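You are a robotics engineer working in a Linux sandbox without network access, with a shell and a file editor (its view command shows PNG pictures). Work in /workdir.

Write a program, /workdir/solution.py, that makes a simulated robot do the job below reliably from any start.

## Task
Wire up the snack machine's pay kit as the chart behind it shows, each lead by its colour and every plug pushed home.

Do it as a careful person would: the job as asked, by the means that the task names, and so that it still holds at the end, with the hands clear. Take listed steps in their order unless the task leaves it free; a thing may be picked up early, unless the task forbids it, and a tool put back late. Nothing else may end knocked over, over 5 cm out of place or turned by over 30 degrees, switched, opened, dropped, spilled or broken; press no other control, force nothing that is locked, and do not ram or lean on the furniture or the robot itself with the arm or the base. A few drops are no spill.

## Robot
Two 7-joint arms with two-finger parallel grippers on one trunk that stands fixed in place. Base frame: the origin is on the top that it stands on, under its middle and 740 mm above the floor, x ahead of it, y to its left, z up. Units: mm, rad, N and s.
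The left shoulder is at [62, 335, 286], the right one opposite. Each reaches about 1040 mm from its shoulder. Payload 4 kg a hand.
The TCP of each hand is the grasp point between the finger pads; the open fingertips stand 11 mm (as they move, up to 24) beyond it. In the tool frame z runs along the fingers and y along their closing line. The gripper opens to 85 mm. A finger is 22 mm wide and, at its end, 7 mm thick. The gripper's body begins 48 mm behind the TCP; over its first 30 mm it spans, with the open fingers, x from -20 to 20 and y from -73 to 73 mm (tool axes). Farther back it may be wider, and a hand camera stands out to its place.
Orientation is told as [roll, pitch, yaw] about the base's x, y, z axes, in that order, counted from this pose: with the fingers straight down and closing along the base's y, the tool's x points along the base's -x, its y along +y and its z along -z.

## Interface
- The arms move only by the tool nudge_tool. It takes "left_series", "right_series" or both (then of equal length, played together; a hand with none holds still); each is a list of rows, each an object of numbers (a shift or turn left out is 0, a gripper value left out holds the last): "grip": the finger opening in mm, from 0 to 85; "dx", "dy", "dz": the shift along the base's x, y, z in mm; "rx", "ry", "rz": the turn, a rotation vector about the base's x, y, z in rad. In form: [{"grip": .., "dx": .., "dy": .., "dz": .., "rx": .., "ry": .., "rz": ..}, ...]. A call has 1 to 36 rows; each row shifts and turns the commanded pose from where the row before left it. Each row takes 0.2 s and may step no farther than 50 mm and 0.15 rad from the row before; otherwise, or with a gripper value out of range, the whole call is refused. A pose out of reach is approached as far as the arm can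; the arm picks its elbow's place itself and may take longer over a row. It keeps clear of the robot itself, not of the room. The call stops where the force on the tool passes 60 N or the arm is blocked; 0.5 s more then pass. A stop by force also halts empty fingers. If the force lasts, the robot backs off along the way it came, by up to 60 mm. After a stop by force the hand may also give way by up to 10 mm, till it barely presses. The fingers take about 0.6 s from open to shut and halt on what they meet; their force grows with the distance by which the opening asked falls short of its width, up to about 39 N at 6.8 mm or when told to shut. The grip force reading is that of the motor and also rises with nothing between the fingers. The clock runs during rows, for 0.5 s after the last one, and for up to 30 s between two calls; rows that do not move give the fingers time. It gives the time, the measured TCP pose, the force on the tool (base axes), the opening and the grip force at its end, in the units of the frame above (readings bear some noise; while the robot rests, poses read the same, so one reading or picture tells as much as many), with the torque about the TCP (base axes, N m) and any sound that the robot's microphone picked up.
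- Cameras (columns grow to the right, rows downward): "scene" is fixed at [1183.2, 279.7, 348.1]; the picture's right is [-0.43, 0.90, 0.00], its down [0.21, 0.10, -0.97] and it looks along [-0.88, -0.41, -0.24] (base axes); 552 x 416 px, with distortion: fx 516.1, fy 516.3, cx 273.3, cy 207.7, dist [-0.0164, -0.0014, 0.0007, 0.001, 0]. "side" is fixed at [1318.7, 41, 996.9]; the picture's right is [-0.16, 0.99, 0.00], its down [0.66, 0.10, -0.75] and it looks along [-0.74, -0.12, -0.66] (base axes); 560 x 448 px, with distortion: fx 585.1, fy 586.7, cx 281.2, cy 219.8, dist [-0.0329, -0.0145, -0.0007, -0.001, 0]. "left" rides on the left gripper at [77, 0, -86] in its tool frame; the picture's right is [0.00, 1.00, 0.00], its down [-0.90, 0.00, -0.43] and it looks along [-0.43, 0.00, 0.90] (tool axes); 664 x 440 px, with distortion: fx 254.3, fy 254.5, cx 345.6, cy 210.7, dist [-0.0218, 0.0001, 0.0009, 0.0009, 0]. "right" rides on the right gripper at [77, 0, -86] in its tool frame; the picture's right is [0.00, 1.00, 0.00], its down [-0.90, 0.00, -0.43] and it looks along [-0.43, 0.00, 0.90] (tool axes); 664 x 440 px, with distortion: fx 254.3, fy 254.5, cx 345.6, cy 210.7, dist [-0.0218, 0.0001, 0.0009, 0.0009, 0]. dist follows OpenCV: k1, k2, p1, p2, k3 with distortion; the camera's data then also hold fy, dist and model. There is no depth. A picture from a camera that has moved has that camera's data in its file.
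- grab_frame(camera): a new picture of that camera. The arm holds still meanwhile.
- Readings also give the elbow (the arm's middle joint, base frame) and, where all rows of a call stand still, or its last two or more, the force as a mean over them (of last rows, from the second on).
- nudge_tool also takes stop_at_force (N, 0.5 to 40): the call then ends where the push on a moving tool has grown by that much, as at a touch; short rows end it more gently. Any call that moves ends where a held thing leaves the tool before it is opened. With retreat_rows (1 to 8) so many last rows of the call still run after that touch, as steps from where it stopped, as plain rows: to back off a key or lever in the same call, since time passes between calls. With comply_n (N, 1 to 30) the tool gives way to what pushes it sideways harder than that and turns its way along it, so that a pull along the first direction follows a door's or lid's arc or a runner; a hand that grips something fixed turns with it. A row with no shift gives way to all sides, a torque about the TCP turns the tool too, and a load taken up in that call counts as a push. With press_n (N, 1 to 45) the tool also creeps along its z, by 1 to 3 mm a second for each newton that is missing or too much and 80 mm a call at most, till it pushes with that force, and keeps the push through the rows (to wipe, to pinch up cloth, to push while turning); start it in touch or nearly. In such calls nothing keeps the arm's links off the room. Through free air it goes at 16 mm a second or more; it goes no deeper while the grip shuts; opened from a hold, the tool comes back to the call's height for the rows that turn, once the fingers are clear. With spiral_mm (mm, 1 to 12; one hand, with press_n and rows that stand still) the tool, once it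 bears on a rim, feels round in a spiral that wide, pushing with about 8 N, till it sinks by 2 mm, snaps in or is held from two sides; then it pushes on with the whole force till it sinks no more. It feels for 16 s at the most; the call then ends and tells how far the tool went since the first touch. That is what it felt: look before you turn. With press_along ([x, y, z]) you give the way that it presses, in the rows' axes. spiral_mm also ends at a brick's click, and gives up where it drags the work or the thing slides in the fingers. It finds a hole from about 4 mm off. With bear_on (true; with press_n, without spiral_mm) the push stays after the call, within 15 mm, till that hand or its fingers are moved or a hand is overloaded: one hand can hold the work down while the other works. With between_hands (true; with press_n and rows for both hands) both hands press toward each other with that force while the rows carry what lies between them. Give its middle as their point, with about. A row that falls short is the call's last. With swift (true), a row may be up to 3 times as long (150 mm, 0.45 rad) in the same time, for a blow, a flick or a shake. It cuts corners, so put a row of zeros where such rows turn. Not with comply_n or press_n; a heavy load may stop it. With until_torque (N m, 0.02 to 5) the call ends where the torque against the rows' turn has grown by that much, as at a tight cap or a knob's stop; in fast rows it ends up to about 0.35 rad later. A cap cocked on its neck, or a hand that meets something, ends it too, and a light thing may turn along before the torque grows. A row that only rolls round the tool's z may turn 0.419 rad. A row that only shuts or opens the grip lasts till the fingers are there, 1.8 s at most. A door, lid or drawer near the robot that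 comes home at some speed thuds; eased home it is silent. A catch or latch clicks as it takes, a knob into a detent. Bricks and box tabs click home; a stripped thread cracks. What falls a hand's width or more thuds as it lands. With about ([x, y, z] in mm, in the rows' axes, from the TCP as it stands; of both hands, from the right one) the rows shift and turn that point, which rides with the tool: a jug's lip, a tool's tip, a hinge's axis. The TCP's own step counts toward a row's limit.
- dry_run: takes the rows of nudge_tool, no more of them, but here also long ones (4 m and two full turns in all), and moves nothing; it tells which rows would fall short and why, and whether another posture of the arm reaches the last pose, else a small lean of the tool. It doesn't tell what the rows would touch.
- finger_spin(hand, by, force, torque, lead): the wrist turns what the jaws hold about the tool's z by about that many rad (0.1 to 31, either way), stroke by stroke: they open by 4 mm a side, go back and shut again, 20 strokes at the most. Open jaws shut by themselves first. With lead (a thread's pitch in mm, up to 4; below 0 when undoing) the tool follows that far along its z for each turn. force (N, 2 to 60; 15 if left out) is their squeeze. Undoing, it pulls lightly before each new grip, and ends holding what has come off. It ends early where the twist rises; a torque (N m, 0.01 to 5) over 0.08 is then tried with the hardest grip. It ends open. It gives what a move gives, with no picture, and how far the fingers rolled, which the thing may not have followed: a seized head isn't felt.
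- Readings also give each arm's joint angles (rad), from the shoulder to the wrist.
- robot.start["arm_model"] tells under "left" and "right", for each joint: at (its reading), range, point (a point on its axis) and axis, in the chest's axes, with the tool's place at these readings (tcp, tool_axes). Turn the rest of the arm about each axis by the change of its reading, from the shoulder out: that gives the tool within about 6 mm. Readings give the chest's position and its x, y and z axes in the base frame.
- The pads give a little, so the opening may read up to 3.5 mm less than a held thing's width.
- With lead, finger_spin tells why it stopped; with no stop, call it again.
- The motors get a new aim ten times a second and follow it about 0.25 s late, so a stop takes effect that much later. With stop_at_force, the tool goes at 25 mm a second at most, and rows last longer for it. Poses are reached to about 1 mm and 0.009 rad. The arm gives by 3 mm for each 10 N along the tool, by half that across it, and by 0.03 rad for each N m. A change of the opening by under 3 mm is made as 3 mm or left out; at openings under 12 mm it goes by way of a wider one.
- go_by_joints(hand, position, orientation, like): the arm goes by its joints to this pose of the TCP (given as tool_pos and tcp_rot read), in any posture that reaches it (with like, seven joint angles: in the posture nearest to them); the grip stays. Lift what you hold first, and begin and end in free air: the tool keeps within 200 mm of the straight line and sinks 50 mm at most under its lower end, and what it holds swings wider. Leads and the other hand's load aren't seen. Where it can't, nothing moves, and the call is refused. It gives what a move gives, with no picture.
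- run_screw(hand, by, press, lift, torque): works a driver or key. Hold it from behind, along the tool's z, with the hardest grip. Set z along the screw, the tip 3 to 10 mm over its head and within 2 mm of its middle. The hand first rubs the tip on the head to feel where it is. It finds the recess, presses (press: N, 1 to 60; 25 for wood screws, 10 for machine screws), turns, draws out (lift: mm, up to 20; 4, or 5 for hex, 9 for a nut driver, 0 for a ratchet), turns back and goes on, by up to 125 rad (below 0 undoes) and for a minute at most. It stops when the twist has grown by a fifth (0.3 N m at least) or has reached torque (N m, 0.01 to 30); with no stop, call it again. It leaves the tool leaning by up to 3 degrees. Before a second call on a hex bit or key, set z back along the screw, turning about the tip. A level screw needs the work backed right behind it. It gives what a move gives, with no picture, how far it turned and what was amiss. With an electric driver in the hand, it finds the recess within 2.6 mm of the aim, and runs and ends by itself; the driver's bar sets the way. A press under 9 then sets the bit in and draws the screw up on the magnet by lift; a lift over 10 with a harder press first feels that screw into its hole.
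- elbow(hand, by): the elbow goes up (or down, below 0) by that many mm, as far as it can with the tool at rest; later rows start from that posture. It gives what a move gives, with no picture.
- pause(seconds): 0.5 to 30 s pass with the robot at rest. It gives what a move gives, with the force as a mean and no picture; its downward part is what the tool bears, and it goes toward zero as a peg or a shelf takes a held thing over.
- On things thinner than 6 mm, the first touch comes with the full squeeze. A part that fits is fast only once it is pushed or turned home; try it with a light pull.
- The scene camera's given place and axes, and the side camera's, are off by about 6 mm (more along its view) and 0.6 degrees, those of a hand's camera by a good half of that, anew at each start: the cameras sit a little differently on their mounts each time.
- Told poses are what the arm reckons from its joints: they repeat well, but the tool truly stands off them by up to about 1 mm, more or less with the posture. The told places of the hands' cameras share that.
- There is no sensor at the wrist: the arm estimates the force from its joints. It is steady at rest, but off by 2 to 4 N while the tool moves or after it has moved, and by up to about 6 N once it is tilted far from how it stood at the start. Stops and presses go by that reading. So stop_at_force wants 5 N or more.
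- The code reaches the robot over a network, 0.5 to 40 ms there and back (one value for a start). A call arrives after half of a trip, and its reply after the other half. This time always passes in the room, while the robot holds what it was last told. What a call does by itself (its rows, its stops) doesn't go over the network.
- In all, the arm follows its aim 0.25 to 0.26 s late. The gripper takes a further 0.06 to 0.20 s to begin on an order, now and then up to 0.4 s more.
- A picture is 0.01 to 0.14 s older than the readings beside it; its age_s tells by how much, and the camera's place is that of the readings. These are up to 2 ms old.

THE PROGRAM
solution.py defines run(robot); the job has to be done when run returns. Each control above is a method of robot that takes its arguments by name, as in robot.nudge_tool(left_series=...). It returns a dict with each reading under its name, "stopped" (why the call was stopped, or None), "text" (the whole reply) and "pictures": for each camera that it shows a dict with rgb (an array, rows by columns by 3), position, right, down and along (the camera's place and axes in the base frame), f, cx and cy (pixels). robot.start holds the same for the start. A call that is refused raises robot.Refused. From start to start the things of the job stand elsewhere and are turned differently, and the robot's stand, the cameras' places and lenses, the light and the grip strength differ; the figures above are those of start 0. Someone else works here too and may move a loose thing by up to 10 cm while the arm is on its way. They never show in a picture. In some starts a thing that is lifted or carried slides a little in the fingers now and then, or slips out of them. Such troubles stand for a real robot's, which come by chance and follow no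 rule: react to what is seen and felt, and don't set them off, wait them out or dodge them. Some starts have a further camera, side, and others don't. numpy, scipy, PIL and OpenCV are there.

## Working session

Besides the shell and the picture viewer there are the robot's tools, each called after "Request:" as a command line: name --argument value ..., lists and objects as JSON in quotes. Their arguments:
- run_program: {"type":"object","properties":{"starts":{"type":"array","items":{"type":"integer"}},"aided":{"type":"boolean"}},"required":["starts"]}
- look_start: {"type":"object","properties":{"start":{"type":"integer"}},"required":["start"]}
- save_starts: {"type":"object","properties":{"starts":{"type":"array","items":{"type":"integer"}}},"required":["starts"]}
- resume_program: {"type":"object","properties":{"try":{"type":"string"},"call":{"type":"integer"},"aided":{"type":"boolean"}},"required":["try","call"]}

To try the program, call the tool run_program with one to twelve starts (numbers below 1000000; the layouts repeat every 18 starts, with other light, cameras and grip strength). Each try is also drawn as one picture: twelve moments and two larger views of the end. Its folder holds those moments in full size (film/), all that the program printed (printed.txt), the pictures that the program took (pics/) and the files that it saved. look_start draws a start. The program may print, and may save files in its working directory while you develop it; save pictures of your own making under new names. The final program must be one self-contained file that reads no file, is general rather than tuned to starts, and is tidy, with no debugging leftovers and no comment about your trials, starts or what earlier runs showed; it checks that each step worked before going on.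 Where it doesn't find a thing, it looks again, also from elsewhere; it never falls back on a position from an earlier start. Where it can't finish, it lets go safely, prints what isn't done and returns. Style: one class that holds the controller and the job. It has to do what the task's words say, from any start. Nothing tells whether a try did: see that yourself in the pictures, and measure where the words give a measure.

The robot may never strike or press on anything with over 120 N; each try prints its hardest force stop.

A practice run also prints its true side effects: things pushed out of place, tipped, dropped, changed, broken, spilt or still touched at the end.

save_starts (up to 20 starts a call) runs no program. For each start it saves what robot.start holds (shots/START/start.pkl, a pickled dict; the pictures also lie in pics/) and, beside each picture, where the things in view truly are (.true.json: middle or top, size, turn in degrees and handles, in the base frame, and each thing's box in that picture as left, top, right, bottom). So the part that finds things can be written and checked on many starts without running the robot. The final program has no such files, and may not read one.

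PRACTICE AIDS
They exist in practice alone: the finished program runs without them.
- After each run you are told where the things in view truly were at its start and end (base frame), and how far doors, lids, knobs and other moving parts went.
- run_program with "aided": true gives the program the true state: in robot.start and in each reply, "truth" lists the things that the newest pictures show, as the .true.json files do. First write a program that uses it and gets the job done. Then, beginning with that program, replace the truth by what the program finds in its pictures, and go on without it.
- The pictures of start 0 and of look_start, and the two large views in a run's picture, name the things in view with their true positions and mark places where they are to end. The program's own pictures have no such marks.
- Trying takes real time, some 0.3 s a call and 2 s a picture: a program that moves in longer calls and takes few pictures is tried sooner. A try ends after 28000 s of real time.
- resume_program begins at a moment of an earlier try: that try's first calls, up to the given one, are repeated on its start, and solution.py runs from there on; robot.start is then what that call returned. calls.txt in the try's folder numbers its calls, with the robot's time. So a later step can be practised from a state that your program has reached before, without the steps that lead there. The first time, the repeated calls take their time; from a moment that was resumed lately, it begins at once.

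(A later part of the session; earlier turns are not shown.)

```bash
cd /workdir && cat dev.py log.py resume.py fake.py plantest.py
```

```text
import pickle,time
class Rec:
    def __init__(s,robot): s.r=robot;s.start=robot.start;s.Refused=robot.Refused;s.last=robot.start;s.n=0;s.tag=''
    def __getattr__(s,name):
        def call(**kw):
            r=getattr(s.r,name)(**kw);s.n+=1
            if name=='grab_frame':
                p=dict(r['pictures'][kw['camera']]);p['cam']=kw['camera'];p['n']=s.n
                p['read']={k:v for k,v in s.last.items() if k not in('pictures','text','arm_model')}
                p['png']=cv2.imencode('.png',p.pop('rgb'))[1]
                with open('shots.pkl','ab') as f: pickle.dump(p,f)
            elif name!='dry_run':
                s.last=r
                with open('reads.pkl','ab') as f: pickle.dump((s.n,name,kw,{k:v for k,v in r.items() if k not in('pictures','arm_model')}),f)
            return r
        return call


np.set_printoptions(precision=2,suppress=True,linewidth=200)
def kp(w,p):
    r=relative(w.kit,p);return f"({r[0,3]:.1f},{r[1,3]:.1f},{r[2,3]:.1f},{np.degrees(yaw_of(r)):.0f})"
class Dev(Wiring):
    def L(s,*a):
        with open('log.txt','a') as f: print(f"[{s.robot.n} t{s.reading['time']:.0f}]",*a,file=f)
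    def set_kit(s,*a,**k):
        super().set_kit(*a,**k);s.L('kit',np.array([a[0],a[1],np.degrees(a[2])]))
    def calibrate(s,h):
        super().calibrate(h);s.L('cal',h,s.camera_shift[h])
    def survey(s):
        super().survey();s.L('survey',len(s.overviews),*[p['colour'][0]+kp(s,p['pose'])+f"q{p['quality']:.2f}" for p in s.loose])
    def choose(s):
        with open('state.pkl','ab') as f: pickle.dump((s.robot.n,{k:v for k,v in s.__dict__.items() if k not in('robot','reading','overviews','loose')}),f)
        t=time.process_time();plug,so,plan=super().choose()
        s.L('PLAN',plug['colour'],kp(s,plug['pose']),'->',s.sockets[so]['x'],plan['act'].__name__,plan['hand'],plan.get('grip'),f"m{plan['merit']:.0f}",'spot'+kp(s,plan['spot']) if 'spot' in plan else 'at'+kp(s,plan['tool'])+str(plan['pull']@s.kit[:3,:3]) if 'pull' in plan else '',f'{time.process_time()-t:.1f}s')
        return plug,so,plan
    def plug_in_hand(s,*a,**k):
        r=super().plug_in_hand(*a,**k);s.L('  inhand',r[0],f'q{r[1]:.2f}',f'w{s.opening(a[0]):.1f}');return r
    def aim(s,h,so):
        r=super().aim(h,so);s.L('  aim',kp(s,r));return r
    def nudge(s,h,rows,**o):
        super().nudge(h,rows,**o)
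        if 'press_n' in o or s.reading['stopped'] or s.reading.get('heard'):
            s.L('  nudge',{k:v for k,v in o.items() if k!='press_along'},kp(s,s.tool(h)@(s.held if s.held is not None else np.eye(4))),s.force(h)@s.kit[:3,:3],s.reading.get('heard'),(s.reading['stopped'] or '')[:60])
    def check_seated(s):
        r=super().check_seated();s.L('seated',r);return r
    def recover(s,*a):
        s.L('RECOVER');super().recover(*a)
    def travel(s,h,goal,held=None):
        n=s.robot.n;super().travel(h,goal,held)
        if s.robot.n>n and np.abs(s.joints(h)-goal).max()>0.03: s.L('  travel off',h,s.joints(h)-goal)
_fs=fit_socket
def fit_socket(picture,kit,socket,span):
    r=_fs(picture,kit,socket,span)
    if span<8 or r[1]>.7: W.L('  socket',socket['x'],r[0],f'q{r[1]:.2f}')
    return r
_print=print
def print(*a,**k):
    if 'file' not in k: W.L('PRINT',*a)
    _print(*a,**k)
def run(robot):
    global W
    W=Dev(Rec(robot));W.run()
"""resume.py RUN N: builds solution.py whose Dev state is that saved last at or before call N of RUN; tail from exp.py"""
import sys,pickle,glob
sys.path.insert(0,'.')
run,n=sys.argv[1],int(sys.argv[2])
st=None
with open(glob.glob(f'runs/{run}*/state.pkl')[0],'rb') as f:
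    while True:
        try:k,d=pickle.load(f)
        except EOFError:break
        if k<=n: st=d;kk=k
print('state of call',kk)
src=''.join(open(p).read() for p in('core.py','dev.py','log.py'))
src+=f"\nSTATE={pickle.dumps(st)!r}\ndef revive(robot):\n    global W\n    W=Dev.__new__(Dev);W.__dict__.update(pickle.loads(STATE));W.robot=Rec(robot);W.robot.n={n};W.reading=robot.start;W.overviews=[];return W\n"
open('solution.py','w').write(src+open('exp.py').read())
import pickle,numpy as np,cv2,glob
from core import *
np.set_printoptions(precision=2,suppress=True,linewidth=170)
class Fake:
    class Refused(Exception):pass
    def __init__(s,n): s.start=pickle.load(open(f'shots/{n}/start.pkl','rb'))
def shots(run):
    out=[]
    with open(glob.glob(f'runs/{run}*/shots.pkl')[0],'rb') as f:
        while True:
            try:p=pickle.load(f)
            except EOFError:return out
            p['raw']=cv2.imdecode(p.pop('png'),1);p['rgb']=balanced(p['raw']);p['position']=np.array(p['position']);out.append(p)
import json
def truth(n):
    T={}
    for c in ('side','scene','left','right'):
        for t in json.load(open(f'shots/{n%18}/pics/000_{c}.true.json'))['things']:
            if 'plug' in t['name']: T[(t['name'].split()[0],)+tuple(t['centre'][:2])]=t['yaw']
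    return [(c,x,y,a) for (c,x,y),a in sorted(T.items())]
def reads(run):
    out=[]
    with open(glob.glob(f'runs/{run}*/reads.pkl')[0],'rb') as f:
        while True:
            try:out.append(pickle.load(f))
            except EOFError:return out
from fake import *
import time,sys
kits=pickle.load(open('kits2.pkl','rb'))
rng=np.random.default_rng(1)
for s in map(int,sys.argv[1:]) if sys.argv[1:] else range(18):
    w=Wiring(Fake(s))
    w.set_kit(*kits[s]);w.sockets=[{"x":x,"hole":h,"colour":c} for (_,xs,h),c in zip(CHART_ROWS,COLOURS) for x in xs]
    w.loose=[dict(colour=c,pose=frame(x,y,7.5,np.radians(a))) for c,x,y,a in truth(s)]
    w.trace_cable=lambda plug:plug['pose']@frame(y=-28-12*np.arange(1,14))
    o=[];t=time.time();K=lambda p:relative(w.kit,p)[:2,3].round().astype(int).tolist()
    for k in range(18):
        if len(w.seated)==8:break
        try: plug,so,plan=w.choose()
        except RuntimeError as e: o.append('STUCK '+str([(p['colour'],K(p['pose'])) for p in w.loose]));break
        h=plan['hand'];w.reading[OTHER[h]+'_joint angles']=PARKS[OTHER[h]];w.reading[h+'_joint angles']=PARKS[h];w.reading[h+'_gripper_width']=30
        r='';act=plan['act'].__name__
        try:
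            r+=str(len(w.route(h,plan['above'],None)));w.reading[h+'_joint angles']=plan['above'];w.reading[h+'_gripper_width']=17
            if act!='pull': r+=str(len(w.route(h,plan['entry'],np.linalg.inv(grasp_pose(*plan['grip'])))))
        except RuntimeError: r+='NOROUTE'
        x=f"{w.sockets[so]['x']}{h[0].upper()}"+(f"t{plan['grip'][0]:.0f}{'f'*int(plan['grip'][1]>0)}" if 'grip' in plan else '')+(f"m{plan['merit']:.0f}" if act=='plug_in' else '')+('' if r=='11' else '/'+r)
        if act=='plug_in':
            w.seated.add(so);w.loose=[p for p in w.loose if p is not plug]
            if h=='right' and r=='11':continue
        elif act=='relocate': x=f"[{x} {K(plug['pose'])}>{K(plan['spot'])}]";plug['pose']=plan['spot']@frame(*rng.normal(size=2)*4,0,rng.normal()*.2)
        else:
            hold=place(plan['tool'],[[0,0,23.7]])[0];hold[2]=7.5;e=hold+plan['pull'];d=plug['pose'][:3,3]-e;L=np.linalg.norm(plug['pose'][:3,3]-hold);old=K(plug['pose'])
            plug['pose']=frame(*(e+d*L/np.linalg.norm(d)),np.arctan2(d[1],d[0])-np.pi/2);x=f"[PULL {x} {old}>{K(plug['pose'])} L{L:.0f}]"
        o.append(x)
    print(s,*o,f'{time.time()-t:.0f}s',flush=True)
```

```bash
cd /workdir && sed -n 420,730p core.py
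```

```text
            return np.array(self.clearance(hand, joints, idle, self.opening(hand), held))

        def free(a, b, margin):
            line = np.linspace(a, b, 3 + int(np.abs(b - a)[:6].max() / 0.03 + np.abs(b - a)[6] / 0.1))
            from_ends = np.abs(line[:, None] - [start, goal])[..., :6].max(-1)
            return (gaps(line) >= np.minimum((end_gaps[:, None] - 1 + margin * from_ends).min(-1), margin)).all()

        end_gaps = gaps(np.array([start, goal]))
        if free(start, goal, 15):
            return [goal]
        for count, margin in ((40, 15), (120, 10), (250, 5)):
            shares = np.clip(self.random.uniform(-0.3, 1.3, (count, 1)), 0, 1)
            seeds = start + shares * (goal - start)
            shifts = self.random.normal(size=(count, 3)) * self.random.uniform(0.2, 1, (count, 1))
            shifts *= [60, 60, 110] if held is not None else [130, 130, 250]
            poses = frame(*shifts[:, :2].T, np.abs(shifts[:, 2])) @ self.forward(hand, seeds)[0]
            seeds[:, 2] += self.random.normal(0, 0.15, count)
            stops, reached = self.inverse(hand, poses, seeds)
            nodes = np.r_[[start, goal], stops[reached & (gaps(stops).min(0) > margin)]]
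            cost = np.linalg.norm((nodes[:, None] - nodes) * [2, 2, 1, 1.5, 1, 1, 0.3], axis=-1) + 0.1
            for _ in range(300):
                distance, following = dijkstra(cost, indices=1, return_predecessors=True)
                if np.isinf(distance[0]):
                    break
                path = [0]
                while path[-1] != 1:
                    path.append(following[path[-1]])
                blocked = [(a, b) for a, b in zip(path, path[1:]) if not free(nodes[a], nodes[b], margin)]
                if not blocked:
                    return nodes[path[1:]]
                for a, b in blocked:
                    cost[a, b] = cost[b, a] = np.inf
        raise RuntimeError(f"no free way for the {hand} arm")

    # ------------------------------------------------------------------ motion

    def joints(self, hand):
        return np.array(self.reading[hand + "_joint angles"])

    def opening(self, hand):
        return self.reading[hand + "_gripper_width"]

    def force(self, hand):
        return np.array(self.reading[hand + "_contact_force"])

    def tool(self, hand):
        pose = frame(*self.reading[hand + "_tool_pos"])
        pose[:3, :3] = Rotation.from_euler("xyz", self.reading[hand + "_tcp_rot"]).as_matrix() * [-1, 1, -1]
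        return pose

    def command(self, control, **arguments):
        try:
            self.reading = control(**arguments)
        except self.robot.Refused as refusal:
            raise RuntimeError(f"a move was refused: {refusal}") from None

    def expect_free(self, hand):
        if self.reading["stopped"] or "leant on" in self.reading["text"]:
            raise RuntimeError(f"the {hand} arm met something: {self.reading['stopped'] or 'with a link'}")

    def nudge(self, hand, rows, **options):
        self.command(self.robot.nudge_tool, **{hand + "_series": rows}, **options)

    def grip(self, hand, opening):
        if abs(self.opening(hand) - opening) > 3:
            self.nudge(hand, [{"grip": opening}, {}])

    def shift(self, hand, offset, turn=(0, 0, 0), **options):
        count = 1 + int(max(np.linalg.norm(offset) / 25, np.linalg.norm(turn) / 0.1))
        row = dict(zip(("dx", "dy", "dz", "rx", "ry", "rz"), (np.r_[offset, turn] / count).tolist()))
        self.nudge(hand, [row] * count + [{}], **options)

    def move(self, hand, goal, within=None, **options):
        """Moves the tool in a straight line; with `within`, corrects till it is that near to the goal."""
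        for _ in range(3):
            tool = self.tool(hand)
            turn = Rotation.from_matrix(goal[:3, :3] @ tool[:3, :3].T).as_rotvec()
            self.shift(hand, (goal - tool)[:3, 3], turn, **options)
            self.expect_free(hand)
            if within is None or np.linalg.norm((goal - self.tool(hand))[:3, 3]) < within:
                break

    def travel(self, hand, goal, held=None):
        """Takes the arm to the given joint angles, clear of the kit and of the robot."""
        start = self.joints(hand)
        if np.abs(goal - start).max() < 0.06:
            return
        for stop in self.route(hand, goal, held):
            count = 1 + int((np.abs(stop - start) / [.7, .7, .9, .7, 1.2, 1.2, 2]).max())
            for joints in np.linspace(start, stop, count + 1)[1:]:
                pose = self.forward(hand, joints)[0]
                angles = Rotation.from_matrix(pose[:3, :3] * [-1, 1, -1]).as_euler("xyz")
                self.command(self.robot.go_by_joints, hand=hand, position=pose[:3, 3].tolist(),
                             orientation=angles.tolist(), like=joints.tolist())
                self.expect_free(hand)
            start = stop

    def take_turn(self, hand):
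        """Gets the other arm out of the way."""
        self.travel(OTHER[hand], PARKS[OTHER[hand]])

    # ------------------------------------------------------------------ seeing

    def look(self, camera):
        picture = dict(self.robot.grab_frame(camera=camera)["pictures"][camera])
        picture["rgb"] = balanced(picture["rgb"])
        picture["position"] = np.array(picture["position"])
        if camera in HANDS:
            picture["position"] += self.tool(camera)[:3, :3] @ self.camera_shift[camera]
        return picture

    def look_at(self, hand, point, yaw, distance, tilt=5):
        """A picture of a point, taken as nearly from the given side and distance as the arm can."""
        changes = lattice([0, -.3, .3, -.6, .6], [0, -10, 10, -20], [1, 1.15, .85, 1.4])
        lens = frame(-77 + 0.43 * distance * changes[:, 2], 0, 86 - 0.9 * distance * changes[:, 2])
        poses = frame(*point, yaw + changes[:, 0]) @ tool_down(tilt + changes[:, 1]) @ lens
        merit, joints = self.reach(hand, [poses], WIDE)
        merit[self.room_gap(*self.hand_balls(poses, WIDE)) < 25] = -np.inf
        merit -= np.abs(changes - [0, 0, 1]) @ [25, 0.5, 50]
        if np.isinf(merit.max()):
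            return None
        self.take_turn(hand)
        self.travel(hand, joints[merit.argmax()])
        self.grip(hand, WIDE)
        return self.look(hand)

    def look_at_kit(self, hand, x, y, z=0, turn=0, distance=310, tilt=5):
        return self.look_at(hand, place(self.kit, [[x, y, z]])[0], yaw_of(self.kit) + turn, distance, tilt)

    def set_kit(self, x, y, yaw, doubt=0):
        self.kit = frame(x, y, 0, yaw)
        blocks = [[[x0, 0, 0], [x1, depth, height]] for x0, x1, depth, height, _ in BOXES]
        blocks.append([[-CHART_HALF_WIDTH, CHART_Y, 0], [CHART_HALF_WIDTH, CHART_BACK, CHART_TOP]])
        self.blocks = np.array(blocks) + doubt * np.array([[-1, -1, 0], [1, 1, 0]])

    def home(self, socket):
        """Pose of a plug that is home in the socket."""
        return self.kit @ frame(self.sockets[socket]["x"], PLUG_HOME_Y, SOCKET_Z)

    def find_kit(self):
        """Finds the kit roughly with the fixed cameras, then with a hand's; gives the pictures that showed it."""
        pictures = [self.look(camera) for camera in self.robot.start["pictures"] if camera not in HANDS]
        self.set_kit(*fit_kit(pictures)[0], doubt=70)
        for x, y, turn, distance in ((0, 0, 0, 420), (-150, 0, -0.4, 500), (0, -150, 0.4, 500), (0, -250, 0, 550)):
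            picture = self.look_at_kit("right", x, y, 60, turn, distance, tilt=20)
            if picture is not None:
                found, quality = fit_kit([picture])
                if quality > 0.6:
                    self.set_kit(*found, doubt=8)
                    return pictures + [picture]
        raise RuntimeError("the kit was not found")

    def read_chart(self, pictures):
        """Gives each socket the colour of the bar in its row of the chart."""
        votes = np.zeros((len(CHART_ROWS), len(COLOURS)))
        for picture in pictures:
            for row, (height, _, _) in enumerate(CHART_ROWS):
                points = place(self.kit, lattice(np.linspace(-50, 50, 11), [CHART_Y], height + np.arange(-20, 21)))
                rgb = np.nan_to_num(sample(picture["rgb"], project(picture, points).reshape(11, -1, 2)))
                votes[row] += [np.median(tint(rgb, colour).max(1).clip(0)) for colour in COLOURS]
        rows, columns = linear_sum_assignment(votes, maximize=True)
        if votes[rows, columns].min() < 15:
            raise RuntimeError("the chart could not be read")
        self.sockets = [{"x": x, "hole": hole, "colour": COLOURS[column], "shade": BOXES[BOXES[:, 0] < x][-1, 4]}
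                        for (_, xs, hole), column in zip(CHART_ROWS, columns) for x in xs]

    def find_sockets(self):
        """Sets the kit's pose exactly by its sockets, each seen from close by and from straight before it."""
        nominal, seen = [], []
        for hand, x, tilt in (("right", 0, 25), ("right", -160, 25), ("left", 310, 10), ("left", 190, 10),
                              ("right", 130, 25), ("right", -260, 25)):
            picture = self.look_at_kit(hand, x, 0, SOCKET_Z, distance=210, tilt=tilt)
            for socket in self.sockets if picture is not None else []:
                offset, quality = fit_socket(picture, self.kit, socket, 12)
                if quality > 0.7 and abs(socket["x"] - x) < 90:
                    nominal.append(socket["x"])
                    seen.append(offset)
            if len(set(nominal)) >= 4 and np.ptp(nominal) > 350:
                xs, (along, across) = np.array(nominal), np.transpose(seen)
                slope = np.median([(across[i] - across[j]) / (xs[i] - xs[j])
                                   for i, j in np.argwhere(xs[:, None] - xs > 200)])
                exact = self.kit @ frame(np.median(along), np.median(across - slope * xs), 0, slope)
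                self.set_kit(*exact[:2, 3], yaw_of(exact))
                return
        raise RuntimeError("the sockets were not found")

    def fit_camera(self, hand, picture):
        """Where the camera sits off its told place, by the edges of the open pads, and the share of them seen."""
        y, (half, end) = self.opening(hand) / 2, OPEN_RUBBER
        edges = np.array([[[-half, y, -22], [-half, y, end - 4]], [[3 - half, y, end], [half - 3, y, end]],
                          [[half, y + 0.7, end], [half, y + 1.5, end]]])
        edges, tool = np.r_[edges, edges * [1, -1, 1]], self.tool(hand)
        ends = project(picture, place(tool, edges))
        normals = (ends[:, 1] - ends[:, 0])[:, ::-1] * [1, -1]
        outward = ends[:, 0] - project(picture, place(tool, np.repeat([[0, y, 0], [0, -y, 0]], 3, 0)))
        normals *= (np.sign((normals * outward).sum(1)) / np.linalg.norm(normals, axis=1))[:, None]
        points = np.linspace(edges[:, 0], edges[:, 1], 12, axis=1).reshape(-1, 3)
        darkness = -picture["rgb"].max(2)

        def contrast(rows, width):
            pixels = project(picture, place(tool, points - rows[:, None]))
            return edge_contrast(darkness, pixels, np.repeat(normals, 12, 0), width)
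        shift, _ = climb(lambda rows: contrast(rows, 2).mean(1), np.zeros(3), [12] * 3, rounds=2, steps=17)
        shift, _ = climb(lambda rows: contrast(rows, 1).mean(1), shift, [1.5] * 3)
        return shift, (contrast(shift[None], 1) > 25).mean()

    def calibrate(self, hand):
        """Measures the place of the hand's camera while it sees its fingers against the bare table."""
        side = 1 if hand == "left" else -1
        for x, y, turn in ((130, -110, 1.3), (60, -130, 0.9), (200, -160, 1.5), (0, -200, 0)):
            picture = self.look_at_kit(hand, side * x, y, turn=side * turn, distance=210, tilt=0)
            if picture is not None:
                shift, clear = self.fit_camera(hand, picture)
                if clear > 0.9:
                    self.camera_shift[hand] += shift
                    return
        raise RuntimeError(f"the {hand} camera does not see its fingers clearly")

    def table_view(self, picture):
        """Points of a 1.5 mm grid over the table before the boxes, and where each colour shows on it."""
        xs, ys = np.arange(-480, 480, 1.5), np.arange(-420, 60, 1.5)
        spots = place(self.kit, lattice(xs, ys, [PLUG_Z])).reshape(len(xs), len(ys), 3)
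        view = np.nan_to_num(sample(picture["rgb"], project(picture, spots)))
        return spots, {colour: coloured(view, colour) for colour in COLOURS}

    def other_leads(self, picture, colour):
        """Points on the table where leads of the other colours lie."""
        spots, masks = self.table_view(picture)
        return spots[np.any([mask for name, mask in masks.items() if name != colour], 0)]

    def find_plugs(self, picture, colours=COLOURS):
        """Loose plugs in a picture, with their colour, pose and the quality of the sighting."""
        def poses(rows):
            return frame(rows[:, 0], rows[:, 1], PLUG_Z, rows[:, 2])
        spots, masks = self.table_view(picture)
        taken = [project(picture, self.home(socket)[:3, 3]) for socket in self.seated]
        plugs = []
        for colour in colours:
            depth = cv2.distanceTransform(masks[colour].astype(np.uint8), cv2.DIST_L2, 5) * 1.5
            count, labels = cv2.connectedComponents((depth > 5.5).astype(np.uint8))
            image = tint(picture["rgb"], colour)
            for blob in (labels == label for label in range(1, count)):
                centre = np.average(spots[blob], 0, depth[blob] - 5)
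                sight = picture["position"] - centre
                distance = np.linalg.norm(sight)
                hidden = self.kit_distance(centre + np.linspace(0, 0.8, 60)[:, None] * sight).min() < 0
                seated = any(np.linalg.norm(project(picture, centre) - pixel) < 12 * picture["f"] / distance
                             for pixel in taken)
                if hidden or seated or not 6 < blob.sum() < 700:
                    continue
                fits = [fit_plug(picture, image, poses, [*centre[:2], yaw], [3, 3, 0.15], rounds=1)
                        for yaw in np.linspace(-np.pi, np.pi, 16, endpoint=False)]
                fits = [fit_plug(picture, image, poses, found, [2, 2, 0.15])
                        for found, _ in sorted(fits, key=lambda fit: -fit[1])[:3]]
                found, quality = max(fits, key=lambda fit: fit[1])
                if quality > 0.6:
                    plugs.append({"colour": colour, "pose": frame(*found[:2], PLUG_Z, found[2]), "picture": picture,
                                  "quality": quality - distance / 2000})
        return plugs

    def trace_cable(self, plug):
        """Poses, like those of a plug, every 12 mm along its cable as far as that shows."""
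        picture, pose, poses = plug["picture"], plug["pose"] @ frame(y=BOOT[1][0]), []
        image, bends = tint(picture["rgb"], plug["colour"]), frame(yaw=np.linspace(-0.6, 0.6, 25))
        for _ in range(16):
            ahead = place(pose @ bends, lattice([0], -np.arange(4, 22, 2), [CABLE_Z - PLUG_Z]))
            strength = np.nan_to_num(sample(image, project(picture, ahead))).clip(0).mean(1)
            if strength.max() < 10:
                break
            pose = pose @ bends[strength.argmax()] @ frame(y=-12)
            poses.append(pose)
        return np.array(poses)

    def free_sockets(self, colour):
        return [i for i, socket in enumerate(self.sockets) if socket["colour"] == colour and i not in self.seated]

    def survey(self):
        """Looks over the table, from more places if need be, till every loose plug has been seen."""
        self.loose, self.overviews = [], []
        views = (("right", -170, -70, 0), ("right", 170, -70, 0), ("right", 0, -200, 0), ("left", 250, -100, 0.3),
                 ("right", -300, -60, 0.6), ("right", 0, -40, -0.7), ("right", -300, -220, 0), ("right", 250, -220, 0))
        sightings = []
        for hand, x, y, turn in views:
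            picture = self.look_at_kit(hand, x, y, turn=turn)
            if picture is None:
                continue
            self.overviews.append(picture)
            sightings += self.find_plugs(picture)
            self.loose = []
            for plug in sorted(sightings, key=lambda plug: -plug["quality"]):
                alike = [other for other in self.loose if other["colour"] == plug["colour"]]
                if len(alike) < 2 and all(apart(plug["pose"], other["pose"]) > 22 for other in alike):
                    self.loose.append(plug)
            if all(sum(plug["colour"] == colour for plug in self.loose) >= len(self.free_sockets(colour))
                   for colour in COLOURS):
                return

    def check_seated(self):
        """Looks at every socket from close by and notes which hold a plug that is home."""
        sightings = {}
        for hand, x in (("right", -130), ("right", 130), ("left", 250), ("right", -280), ("right", 0)):
            if all(sightings.get(i, (0, 0))[0] > 0.75 for i in self.seated) and len(sightings):
                break
            picture = self.look_at_kit(hand, x, -15, SOCKET_Z, distance=230, tilt=10)
            for i, socket in enumerate(self.sockets if picture is not None else []):
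                (_, gap), quality = fit_plug(picture, tint(picture["rgb"], socket["colour"]),
                                             lambda rows: self.home(i) @ frame(rows[:, 0], -rows[:, 1]), [0, 1], [3, 4])
                sightings[i] = max(sightings.get(i, (0, 0)), (quality, gap))
        self.seated = {i for i, (quality, gap) in sightings.items() if quality > 0.6 and gap < 4}
        return sightings
```

```bash
cd /workdir && sed -n 730,1020p core.py
```

```text
    # ------------------------------------------------------------------ planning

    def reach_plugs(self, hand, plugs, grips, *offsets):
        """Merits and entry postures for each plug pose with each grip; the way out passes the offsets."""
        stages = [(plugs[:, None] @ frame(*offset) @ grasp_pose(*grips.T)).reshape(-1, 4, 4)
                  for offset in ((0, 0, 0),) + offsets]
        merit, joints = self.reach(hand, stages)
        return merit.reshape(len(plugs), -1), joints.reshape(len(plugs), -1, 7)

    def reach_table(self, hand, plugs, grips):
        return self.reach_plugs(hand, plugs, grips, np.divide(TABLE_ENTRY, 2), TABLE_ENTRY)

    def reach_socket(self, hand, socket):
        merit, joints = self.reach_plugs(hand, self.home(socket)[None], PLUGGING_GRIPS, SIGHTING, SOCKET_ENTRY)
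        return merit[0], joints[0]

    def meets_plug(self, tools, spared=None):
        """Whether fingers that come down to these tool poses meet a plug other than the spared one."""
        others = [other["pose"] for other in self.loose if other is not spared] + [self.home(i) for i in self.seated]
        balls = place(np.array(others + [frame()]), [[0, -20, 0], [0, -7, 0], [0, 7, 0]]).reshape(-1, 3)
        return np.any([self.ball_gap(*self.hand_balls(frame(z=rise) @ tools, NARROW), balls, 10) < 0
                       for rise in np.linspace(0, TABLE_ENTRY[2], 5)], 0)

    def reach_loose(self, hand, plug, grips):
        merit, joints = self.reach_table(hand, plug["pose"][None], grips)
        return np.where(self.meets_plug(plug["pose"] @ grasp_pose(*grips.T), plug), -np.inf, merit[0]), joints[0]

    def lead_distance(self, poses, colour):
        """How far the poses are from the leads of other colours."""
        leads = np.concatenate([self.other_leads(picture, colour)[::3] for picture in self.overviews] + [[[0, 0, 0]]])
        return cKDTree(leads).query(poses[:, :3, 3])[0]

    def plan_direct(self, plug, socket):
        """Plans that take the plug from where it lies into the socket."""
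        plans = []
        for hand in HANDS:
            (take, above), (put, entries) = self.reach_loose(hand, plug, PLUGGING_GRIPS), self.reach_socket(hand, socket)
            merit = np.minimum(take, put) - 0.3 * np.abs(PLUGGING_GRIPS[:, 0] - 17) - 10 * (hand == "left")
            plans += [{"act": self.plug_in, "merit": merit[i], "hand": hand, "grip": PLUGGING_GRIPS[i],
                       "above": above[i], "entry": entries[i]} for i in np.flatnonzero(np.isfinite(merit))]
        return plans

    def plan_by_table(self, plug, socket):
        """Plans that lay the plug on a clear spot from where it can go into the socket, or nearer to such a spot."""
        spots = self.kit @ frame(*lattice(np.arange(-330, 331, 30), [-48, -65, -90, -120, -160, -200]).T, PLUG_Z)
        onward = np.full(len(spots), -np.inf)
        for hand in HANDS:
            grips = PLUGGING_GRIPS[np.isfinite(self.reach_socket(hand, socket)[0])]
            if len(grips):
                onward = np.maximum(onward, self.reach_table(hand, spots, grips[[0, -1]])[0].max(1))
        good = np.isfinite(onward)
        if not good.any():
            return []
        cost = np.where(good, -np.minimum(onward, 20) * 2, 60 + apart(spots[:, None], spots[good]).min(1) / 2)
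        cost += (apart(spots, plug["pose"]) + apart(spots, self.home(socket))) / 10
        cost += 2 * np.maximum(0, 35 - self.lead_distance(spots, plug["colour"]))
        others = [other["pose"] for other in self.loose if other is not plug] + [self.home(i) for i in self.seated]
        way = apart(spots, plug["pose"])
        clear = (apart(spots[:, None], np.array(others + [frame()])).min(1) > 50) & (way > 25) & (way < 260)
        spots, cost = spots[clear], cost[clear]
        plans = []
        for hand in HANDS:
            take, above = self.reach_loose(hand, plug, MOVING_GRIPS)
            take = np.minimum(take, 20) - np.abs(MOVING_GRIPS - [5, 0, 4, 3]) @ [0.5, 0.1, 1, 0]
            leaders = {tuple(MOVING_GRIPS[i, :2]): i for i in np.argsort(take) if np.isfinite(take[i])}
            best = sorted(leaders.values(), key=lambda i: -take[i])[:4]
            if best:
                put, entries = self.reach_table(hand, spots, MOVING_GRIPS[best])
                merit = take[best] + np.minimum(put, 15) - cost[:, None]
                plans += [{"act": self.relocate, "merit": merit[i, j], "hand": hand, "grip": MOVING_GRIPS[best[j]],
                           "above": above[best[j]], "entry": entries[i, j], "spot": spots[i]}
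                          for i, j in np.argwhere(np.isfinite(merit))]
        return plans

    def plan_pull(self, plug, socket):
        """Plans that draw a plug which no hand can take out into the open by its cable."""
        holds = self.trace_cable(plug)[1::2]
        if not len(holds):
            return []
        at, grip, bearing = lattice(range(len(holds)), range(len(CABLE_GRIPS)), np.radians([-70, -35, 0, 35, 70])).T
        at, grip = at.astype(int), grip.astype(int)
        tools = holds[at] @ grasp_pose(*CABLE_GRIPS[grip].T)
        pulls = -PULL * (holds[at] @ frame(yaw=bearing))[:, :3, 1]
        # The plug trails behind the place that is held.
        ends, length = holds[at, :3, 3] + pulls, apart(holds[at], plug["pose"])[:, None]
        slack = plug["pose"][:3, 3] - ends
        trailed = ends + slack * np.minimum(1, length / np.linalg.norm(slack, axis=1, keepdims=True))
        middle = place(self.kit, [[0, -130, PLUG_Z]])
        cost = np.linalg.norm(trailed - middle, axis=1) + np.abs(CABLE_GRIPS[grip, 0]) / 3
        cost += 3 * np.maximum(0, 30 - self.lead_distance(holds, plug["colour"]))[at]
        cost[self.meets_plug(tools) | (place(np.linalg.inv(self.kit), ends)[:, 1] < -290)] = np.inf
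        plans = []
        for hand in HANDS:
            takes = self.reach_table(hand, holds, CABLE_GRIPS)[0][at, grip]
            best = [i for i in np.argsort(cost - takes)[:60] if np.isfinite(cost[i] - takes[i])]
            if best:
                drawn = frame(*pulls[best].T) @ tools[best]
                stages = [frame(*TABLE_ENTRY) @ drawn, drawn, (drawn + tools[best]) / 2, tools[best]]
                merit, above = self.reach(hand, stages + [frame(*TABLE_ENTRY) @ tools[best]])
                plans += [{"act": self.pull, "merit": min(merit[j], 15) - cost[i], "hand": hand, "above": above[j],
                           "tool": tools[i], "pull": pulls[i]} for j, i in enumerate(best) if np.isfinite(merit[j])]
        return plans

    def choose(self):
        """The next plug, its socket and how to move it. Outer sockets go first, those that would bury a plug last."""
        pairs = []
        for colour in COLOURS:
            plugs, sockets = [plug for plug in self.loose if plug["colour"] == colour], self.free_sockets(colour)
            lengths = np.array([[apart(plug["pose"], self.home(i)) ** 2 for i in sockets] for plug in plugs])
            if lengths.size:
                pairs += [(plugs[i], sockets[j]) for i, j in zip(*linear_sum_assignment(lengths))]

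        def rank(pair):
            plug, socket = pair
            cable = np.linspace(place(self.home(socket), [[0, 0, 0], [0, -50, 0]]), place(plug["pose"], [[0, -40, 0]] * 2), 30)
            buried = sum(np.linalg.norm((cable - other["pose"][:3, 3])[..., :2], axis=-1).min() < 30
                         for other in self.loose if other is not plug)
            return self.failures[socket], buried, -abs(self.sockets[socket]["x"])
        for plug, socket in sorted(pairs, key=rank):
            plans = self.plan_direct(plug, socket) or self.plan_by_table(plug, socket) or self.plan_pull(plug, socket)
            if plans:
                doubt = 4 * self.failures[socket]
                return plug, socket, max(plans, key=lambda plan: plan["merit"] + doubt * self.random.normal())
        raise RuntimeError("no loose plug was found within reach")

    # ------------------------------------------------------------------ handling

    def plug_in_hand(self, hand, picture, colour):
        """How far the held plug seems to be off its noted pose (along it, in pitch), and the quality of that fit."""
        pose = self.tool(hand) @ self.held
        return fit_plug(picture, tint(picture["rgb"], colour),
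                        lambda rows: pose @ frame(rows[:, 2], rows[:, 0], 0, 0, rows[:, 1]), np.zeros(3), [4, 0.15, 1])

    def approach(self, plan):
        self.take_turn(plan["hand"])
        self.grip(plan["hand"], NARROW)
        self.travel(plan["hand"], plan["above"])

    def close_on(self, hand, goal, least, most):
        """Lowers the tool to the goal and shuts the fingers on something of the given width."""
        self.move(hand, frame(z=30) @ goal, stop_at_force=12)
        self.move(hand, goal, within=0.5, stop_at_force=10)
        self.nudge(hand, [{"grip": 0}, {}])
        if not least < self.opening(hand) < most:
            raise RuntimeError(f"the fingers closed to {self.opening(hand)} mm, not on what they were meant to")

    def pick(self, plug, plan):
        hand, colour, grip = plan["hand"], plug["colour"], plan["grip"].copy()
        self.approach(plan)
        picture = self.look(hand)
        poses = [seen["pose"] for seen in self.find_plugs(picture, [colour])
                 if apart(seen["pose"], plug["pose"]) < 14 and seen["pose"][:3, 1] @ plug["pose"][:3, 1] > 0.97]
        if not poses:
            raise RuntimeError(f"the {colour} plug is no longer where it was seen")
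        plug["pose"] = poses[0]
        beside = np.abs(place(np.linalg.inv(plug["pose"]), self.other_leads(picture, colour)) + [0, grip[2], 0])
        if ((beside[:, 0] < NARROW / 2 + 10) & (beside[:, 1] < PAD_HALF_WIDTH + 3)).sum() > 5:
            grip[3] = max(grip[3], 5.3)
        self.close_on(hand, plug["pose"] @ grasp_pose(*grip), 15.7, 18)
        # The pads square the plug, so only its place and pitch between them stay as they were.
        nominal = np.linalg.inv(grasp_pose(*grip))
        error = relative(nominal, relative(self.tool(hand), plug["pose"]))
        self.held = nominal @ frame(0, error[1, 3], error[2, 3], 0, error[2, 1])
        self.first_sight, _ = self.plug_in_hand(hand, self.look(hand), colour)
        self.move(hand, frame(*TABLE_ENTRY) @ self.tool(hand))

    def carry(self, hand, goal):
        self.travel(hand, goal, self.held)
        if self.opening(hand) < 12:
            raise RuntimeError("the plug slipped out of the fingers")

    def hold_at(self, hand, pose, **options):
        self.move(hand, pose @ np.linalg.inv(self.held), **options)

    def let_go(self, hand):
        self.nudge(hand, [{"grip": NARROW}, {}])
        self.held = None
        self.shift(hand, TABLE_ENTRY)

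    def lay_down(self, hand, spot):
        self.hold_at(hand, frame(z=15) @ spot)
        self.shift(hand, [0, 0, spot[2, 3] + 0.5 - (self.tool(hand) @ self.held)[2, 3]], stop_at_force=6)
        self.let_go(hand)

    def aim(self, hand, socket):
        """Sights the socket past the held plug; gives the pose that the plug will have when it is home."""
        home = self.home(socket)
        for _ in range(3):
            self.hold_at(hand, home @ frame(*SIGHTING), within=0.7)
            picture = self.look(hand)
            sight = self.plug_in_hand(hand, picture, self.sockets[socket]["colour"])
            offset, quality = fit_socket(picture, self.kit, self.sockets[socket], 5)
            if quality < 0.5:
                break
            aimed, home = home, self.home(socket) @ frame(*offset)
            if abs(relative(aimed, home)[0, 3]) < 1.2:
                break
        return home

    def push_home(self, hand, home):
        """Presses the plug in, harder by steps and feeling round for the hole, till it snaps; tells if it did."""
        self.hold_at(hand, home @ frame(y=-PLUG_TIP - 4), within=0.3)
        inward, idle = home[:3, 1], self.force(hand)
        for options in ({"press_n": 12}, {"press_n": 12, "spiral_mm": 5}, {"press_n": 20}, {"press_n": 28}):
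            self.nudge(hand, [{}] * 7, press_along=inward.tolist(), **options)
            snapped = "snap" in str(self.reading.get("heard"))
            if snapped:
                break
        for _ in range(4):
            load = (idle - self.force(hand)) @ inward
            if load < 3:
                break
            self.shift(hand, -inward * load / 2)
        return snapped

    def plug_in(self, plug, socket, plan):
        hand = plan["hand"]
        self.pick(plug, plan)
        self.carry(hand, plan["entry"])
        home = self.aim(hand, socket)
        if not self.push_home(hand, home):
            self.hold_at(hand, home @ frame(y=SIGHTING[1]))
            raise RuntimeError(f"the {plug['colour']} plug did not go home")
        self.let_go(hand)
        self.seated.add(socket)

    def relocate(self, plug, socket, plan):
        self.pick(plug, plan)
        self.carry(plan["hand"], plan["entry"])
        self.lay_down(plan["hand"], plan["spot"])

    def pull(self, plug, socket, plan):
        hand = plan["hand"]
        self.approach(plan)
        self.close_on(hand, plan["tool"], 1, 12)
        self.shift(hand, [0, 0, 5])
        self.shift(hand, plan["pull"], stop_at_force=10)
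        self.let_go(hand)

    def recover(self, plug, plan):
        """Lays a plug that is still held back where it was, opens the hand and lifts it clear."""
        hand = plan["hand"]
        if self.held is not None and self.opening(hand) > 12:
            self.shift(hand, [0, 0, 15])
            self.travel(hand, plan["above"], self.held)
            self.lay_down(hand, plug["pose"])
        elif self.tool(hand)[2, 3] < 75 or self.held is not None:
            self.let_go(hand)

    # ------------------------------------------------------------------ the job

    def prepare(self):
        for hand in HANDS:
            self.shift(hand, [0, 0, max(0, CHART_TOP + 35 - self.tool(hand)[2, 3])])
        for hand in HANDS:
            self.travel(hand, PARKS[hand])
        self.read_chart(self.find_kit())
        for hand in HANDS[::-1]:
            self.calibrate(hand)
        self.find_sockets()

    def wire(self):
        for _ in range(30):
            socket, plan = None, None
            try:
                if len(self.seated) == len(self.sockets):
                    self.check_seated()
                    if len(self.seated) == len(self.sockets):
                        return
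                self.survey()
                plug, socket, plan = self.choose()
                plan["act"](plug, socket, plan)
            except RuntimeError as trouble:
                print(f"Setback: {trouble}.")
                if plan is not None:
                    self.failures[socket] += 1
                    self.recover(plug, plan)

    def run(self):
        self.prepare()
        self.wire()
        for hand in HANDS:
            self.travel(hand, PARKS[hand])
        missing = [socket for i, socket in enumerate(self.sockets) if i not in self.seated]
        print("Not done:", missing) if missing else print("All eight plugs are home.")


def run(robot):
    Wiring(robot).run()
```

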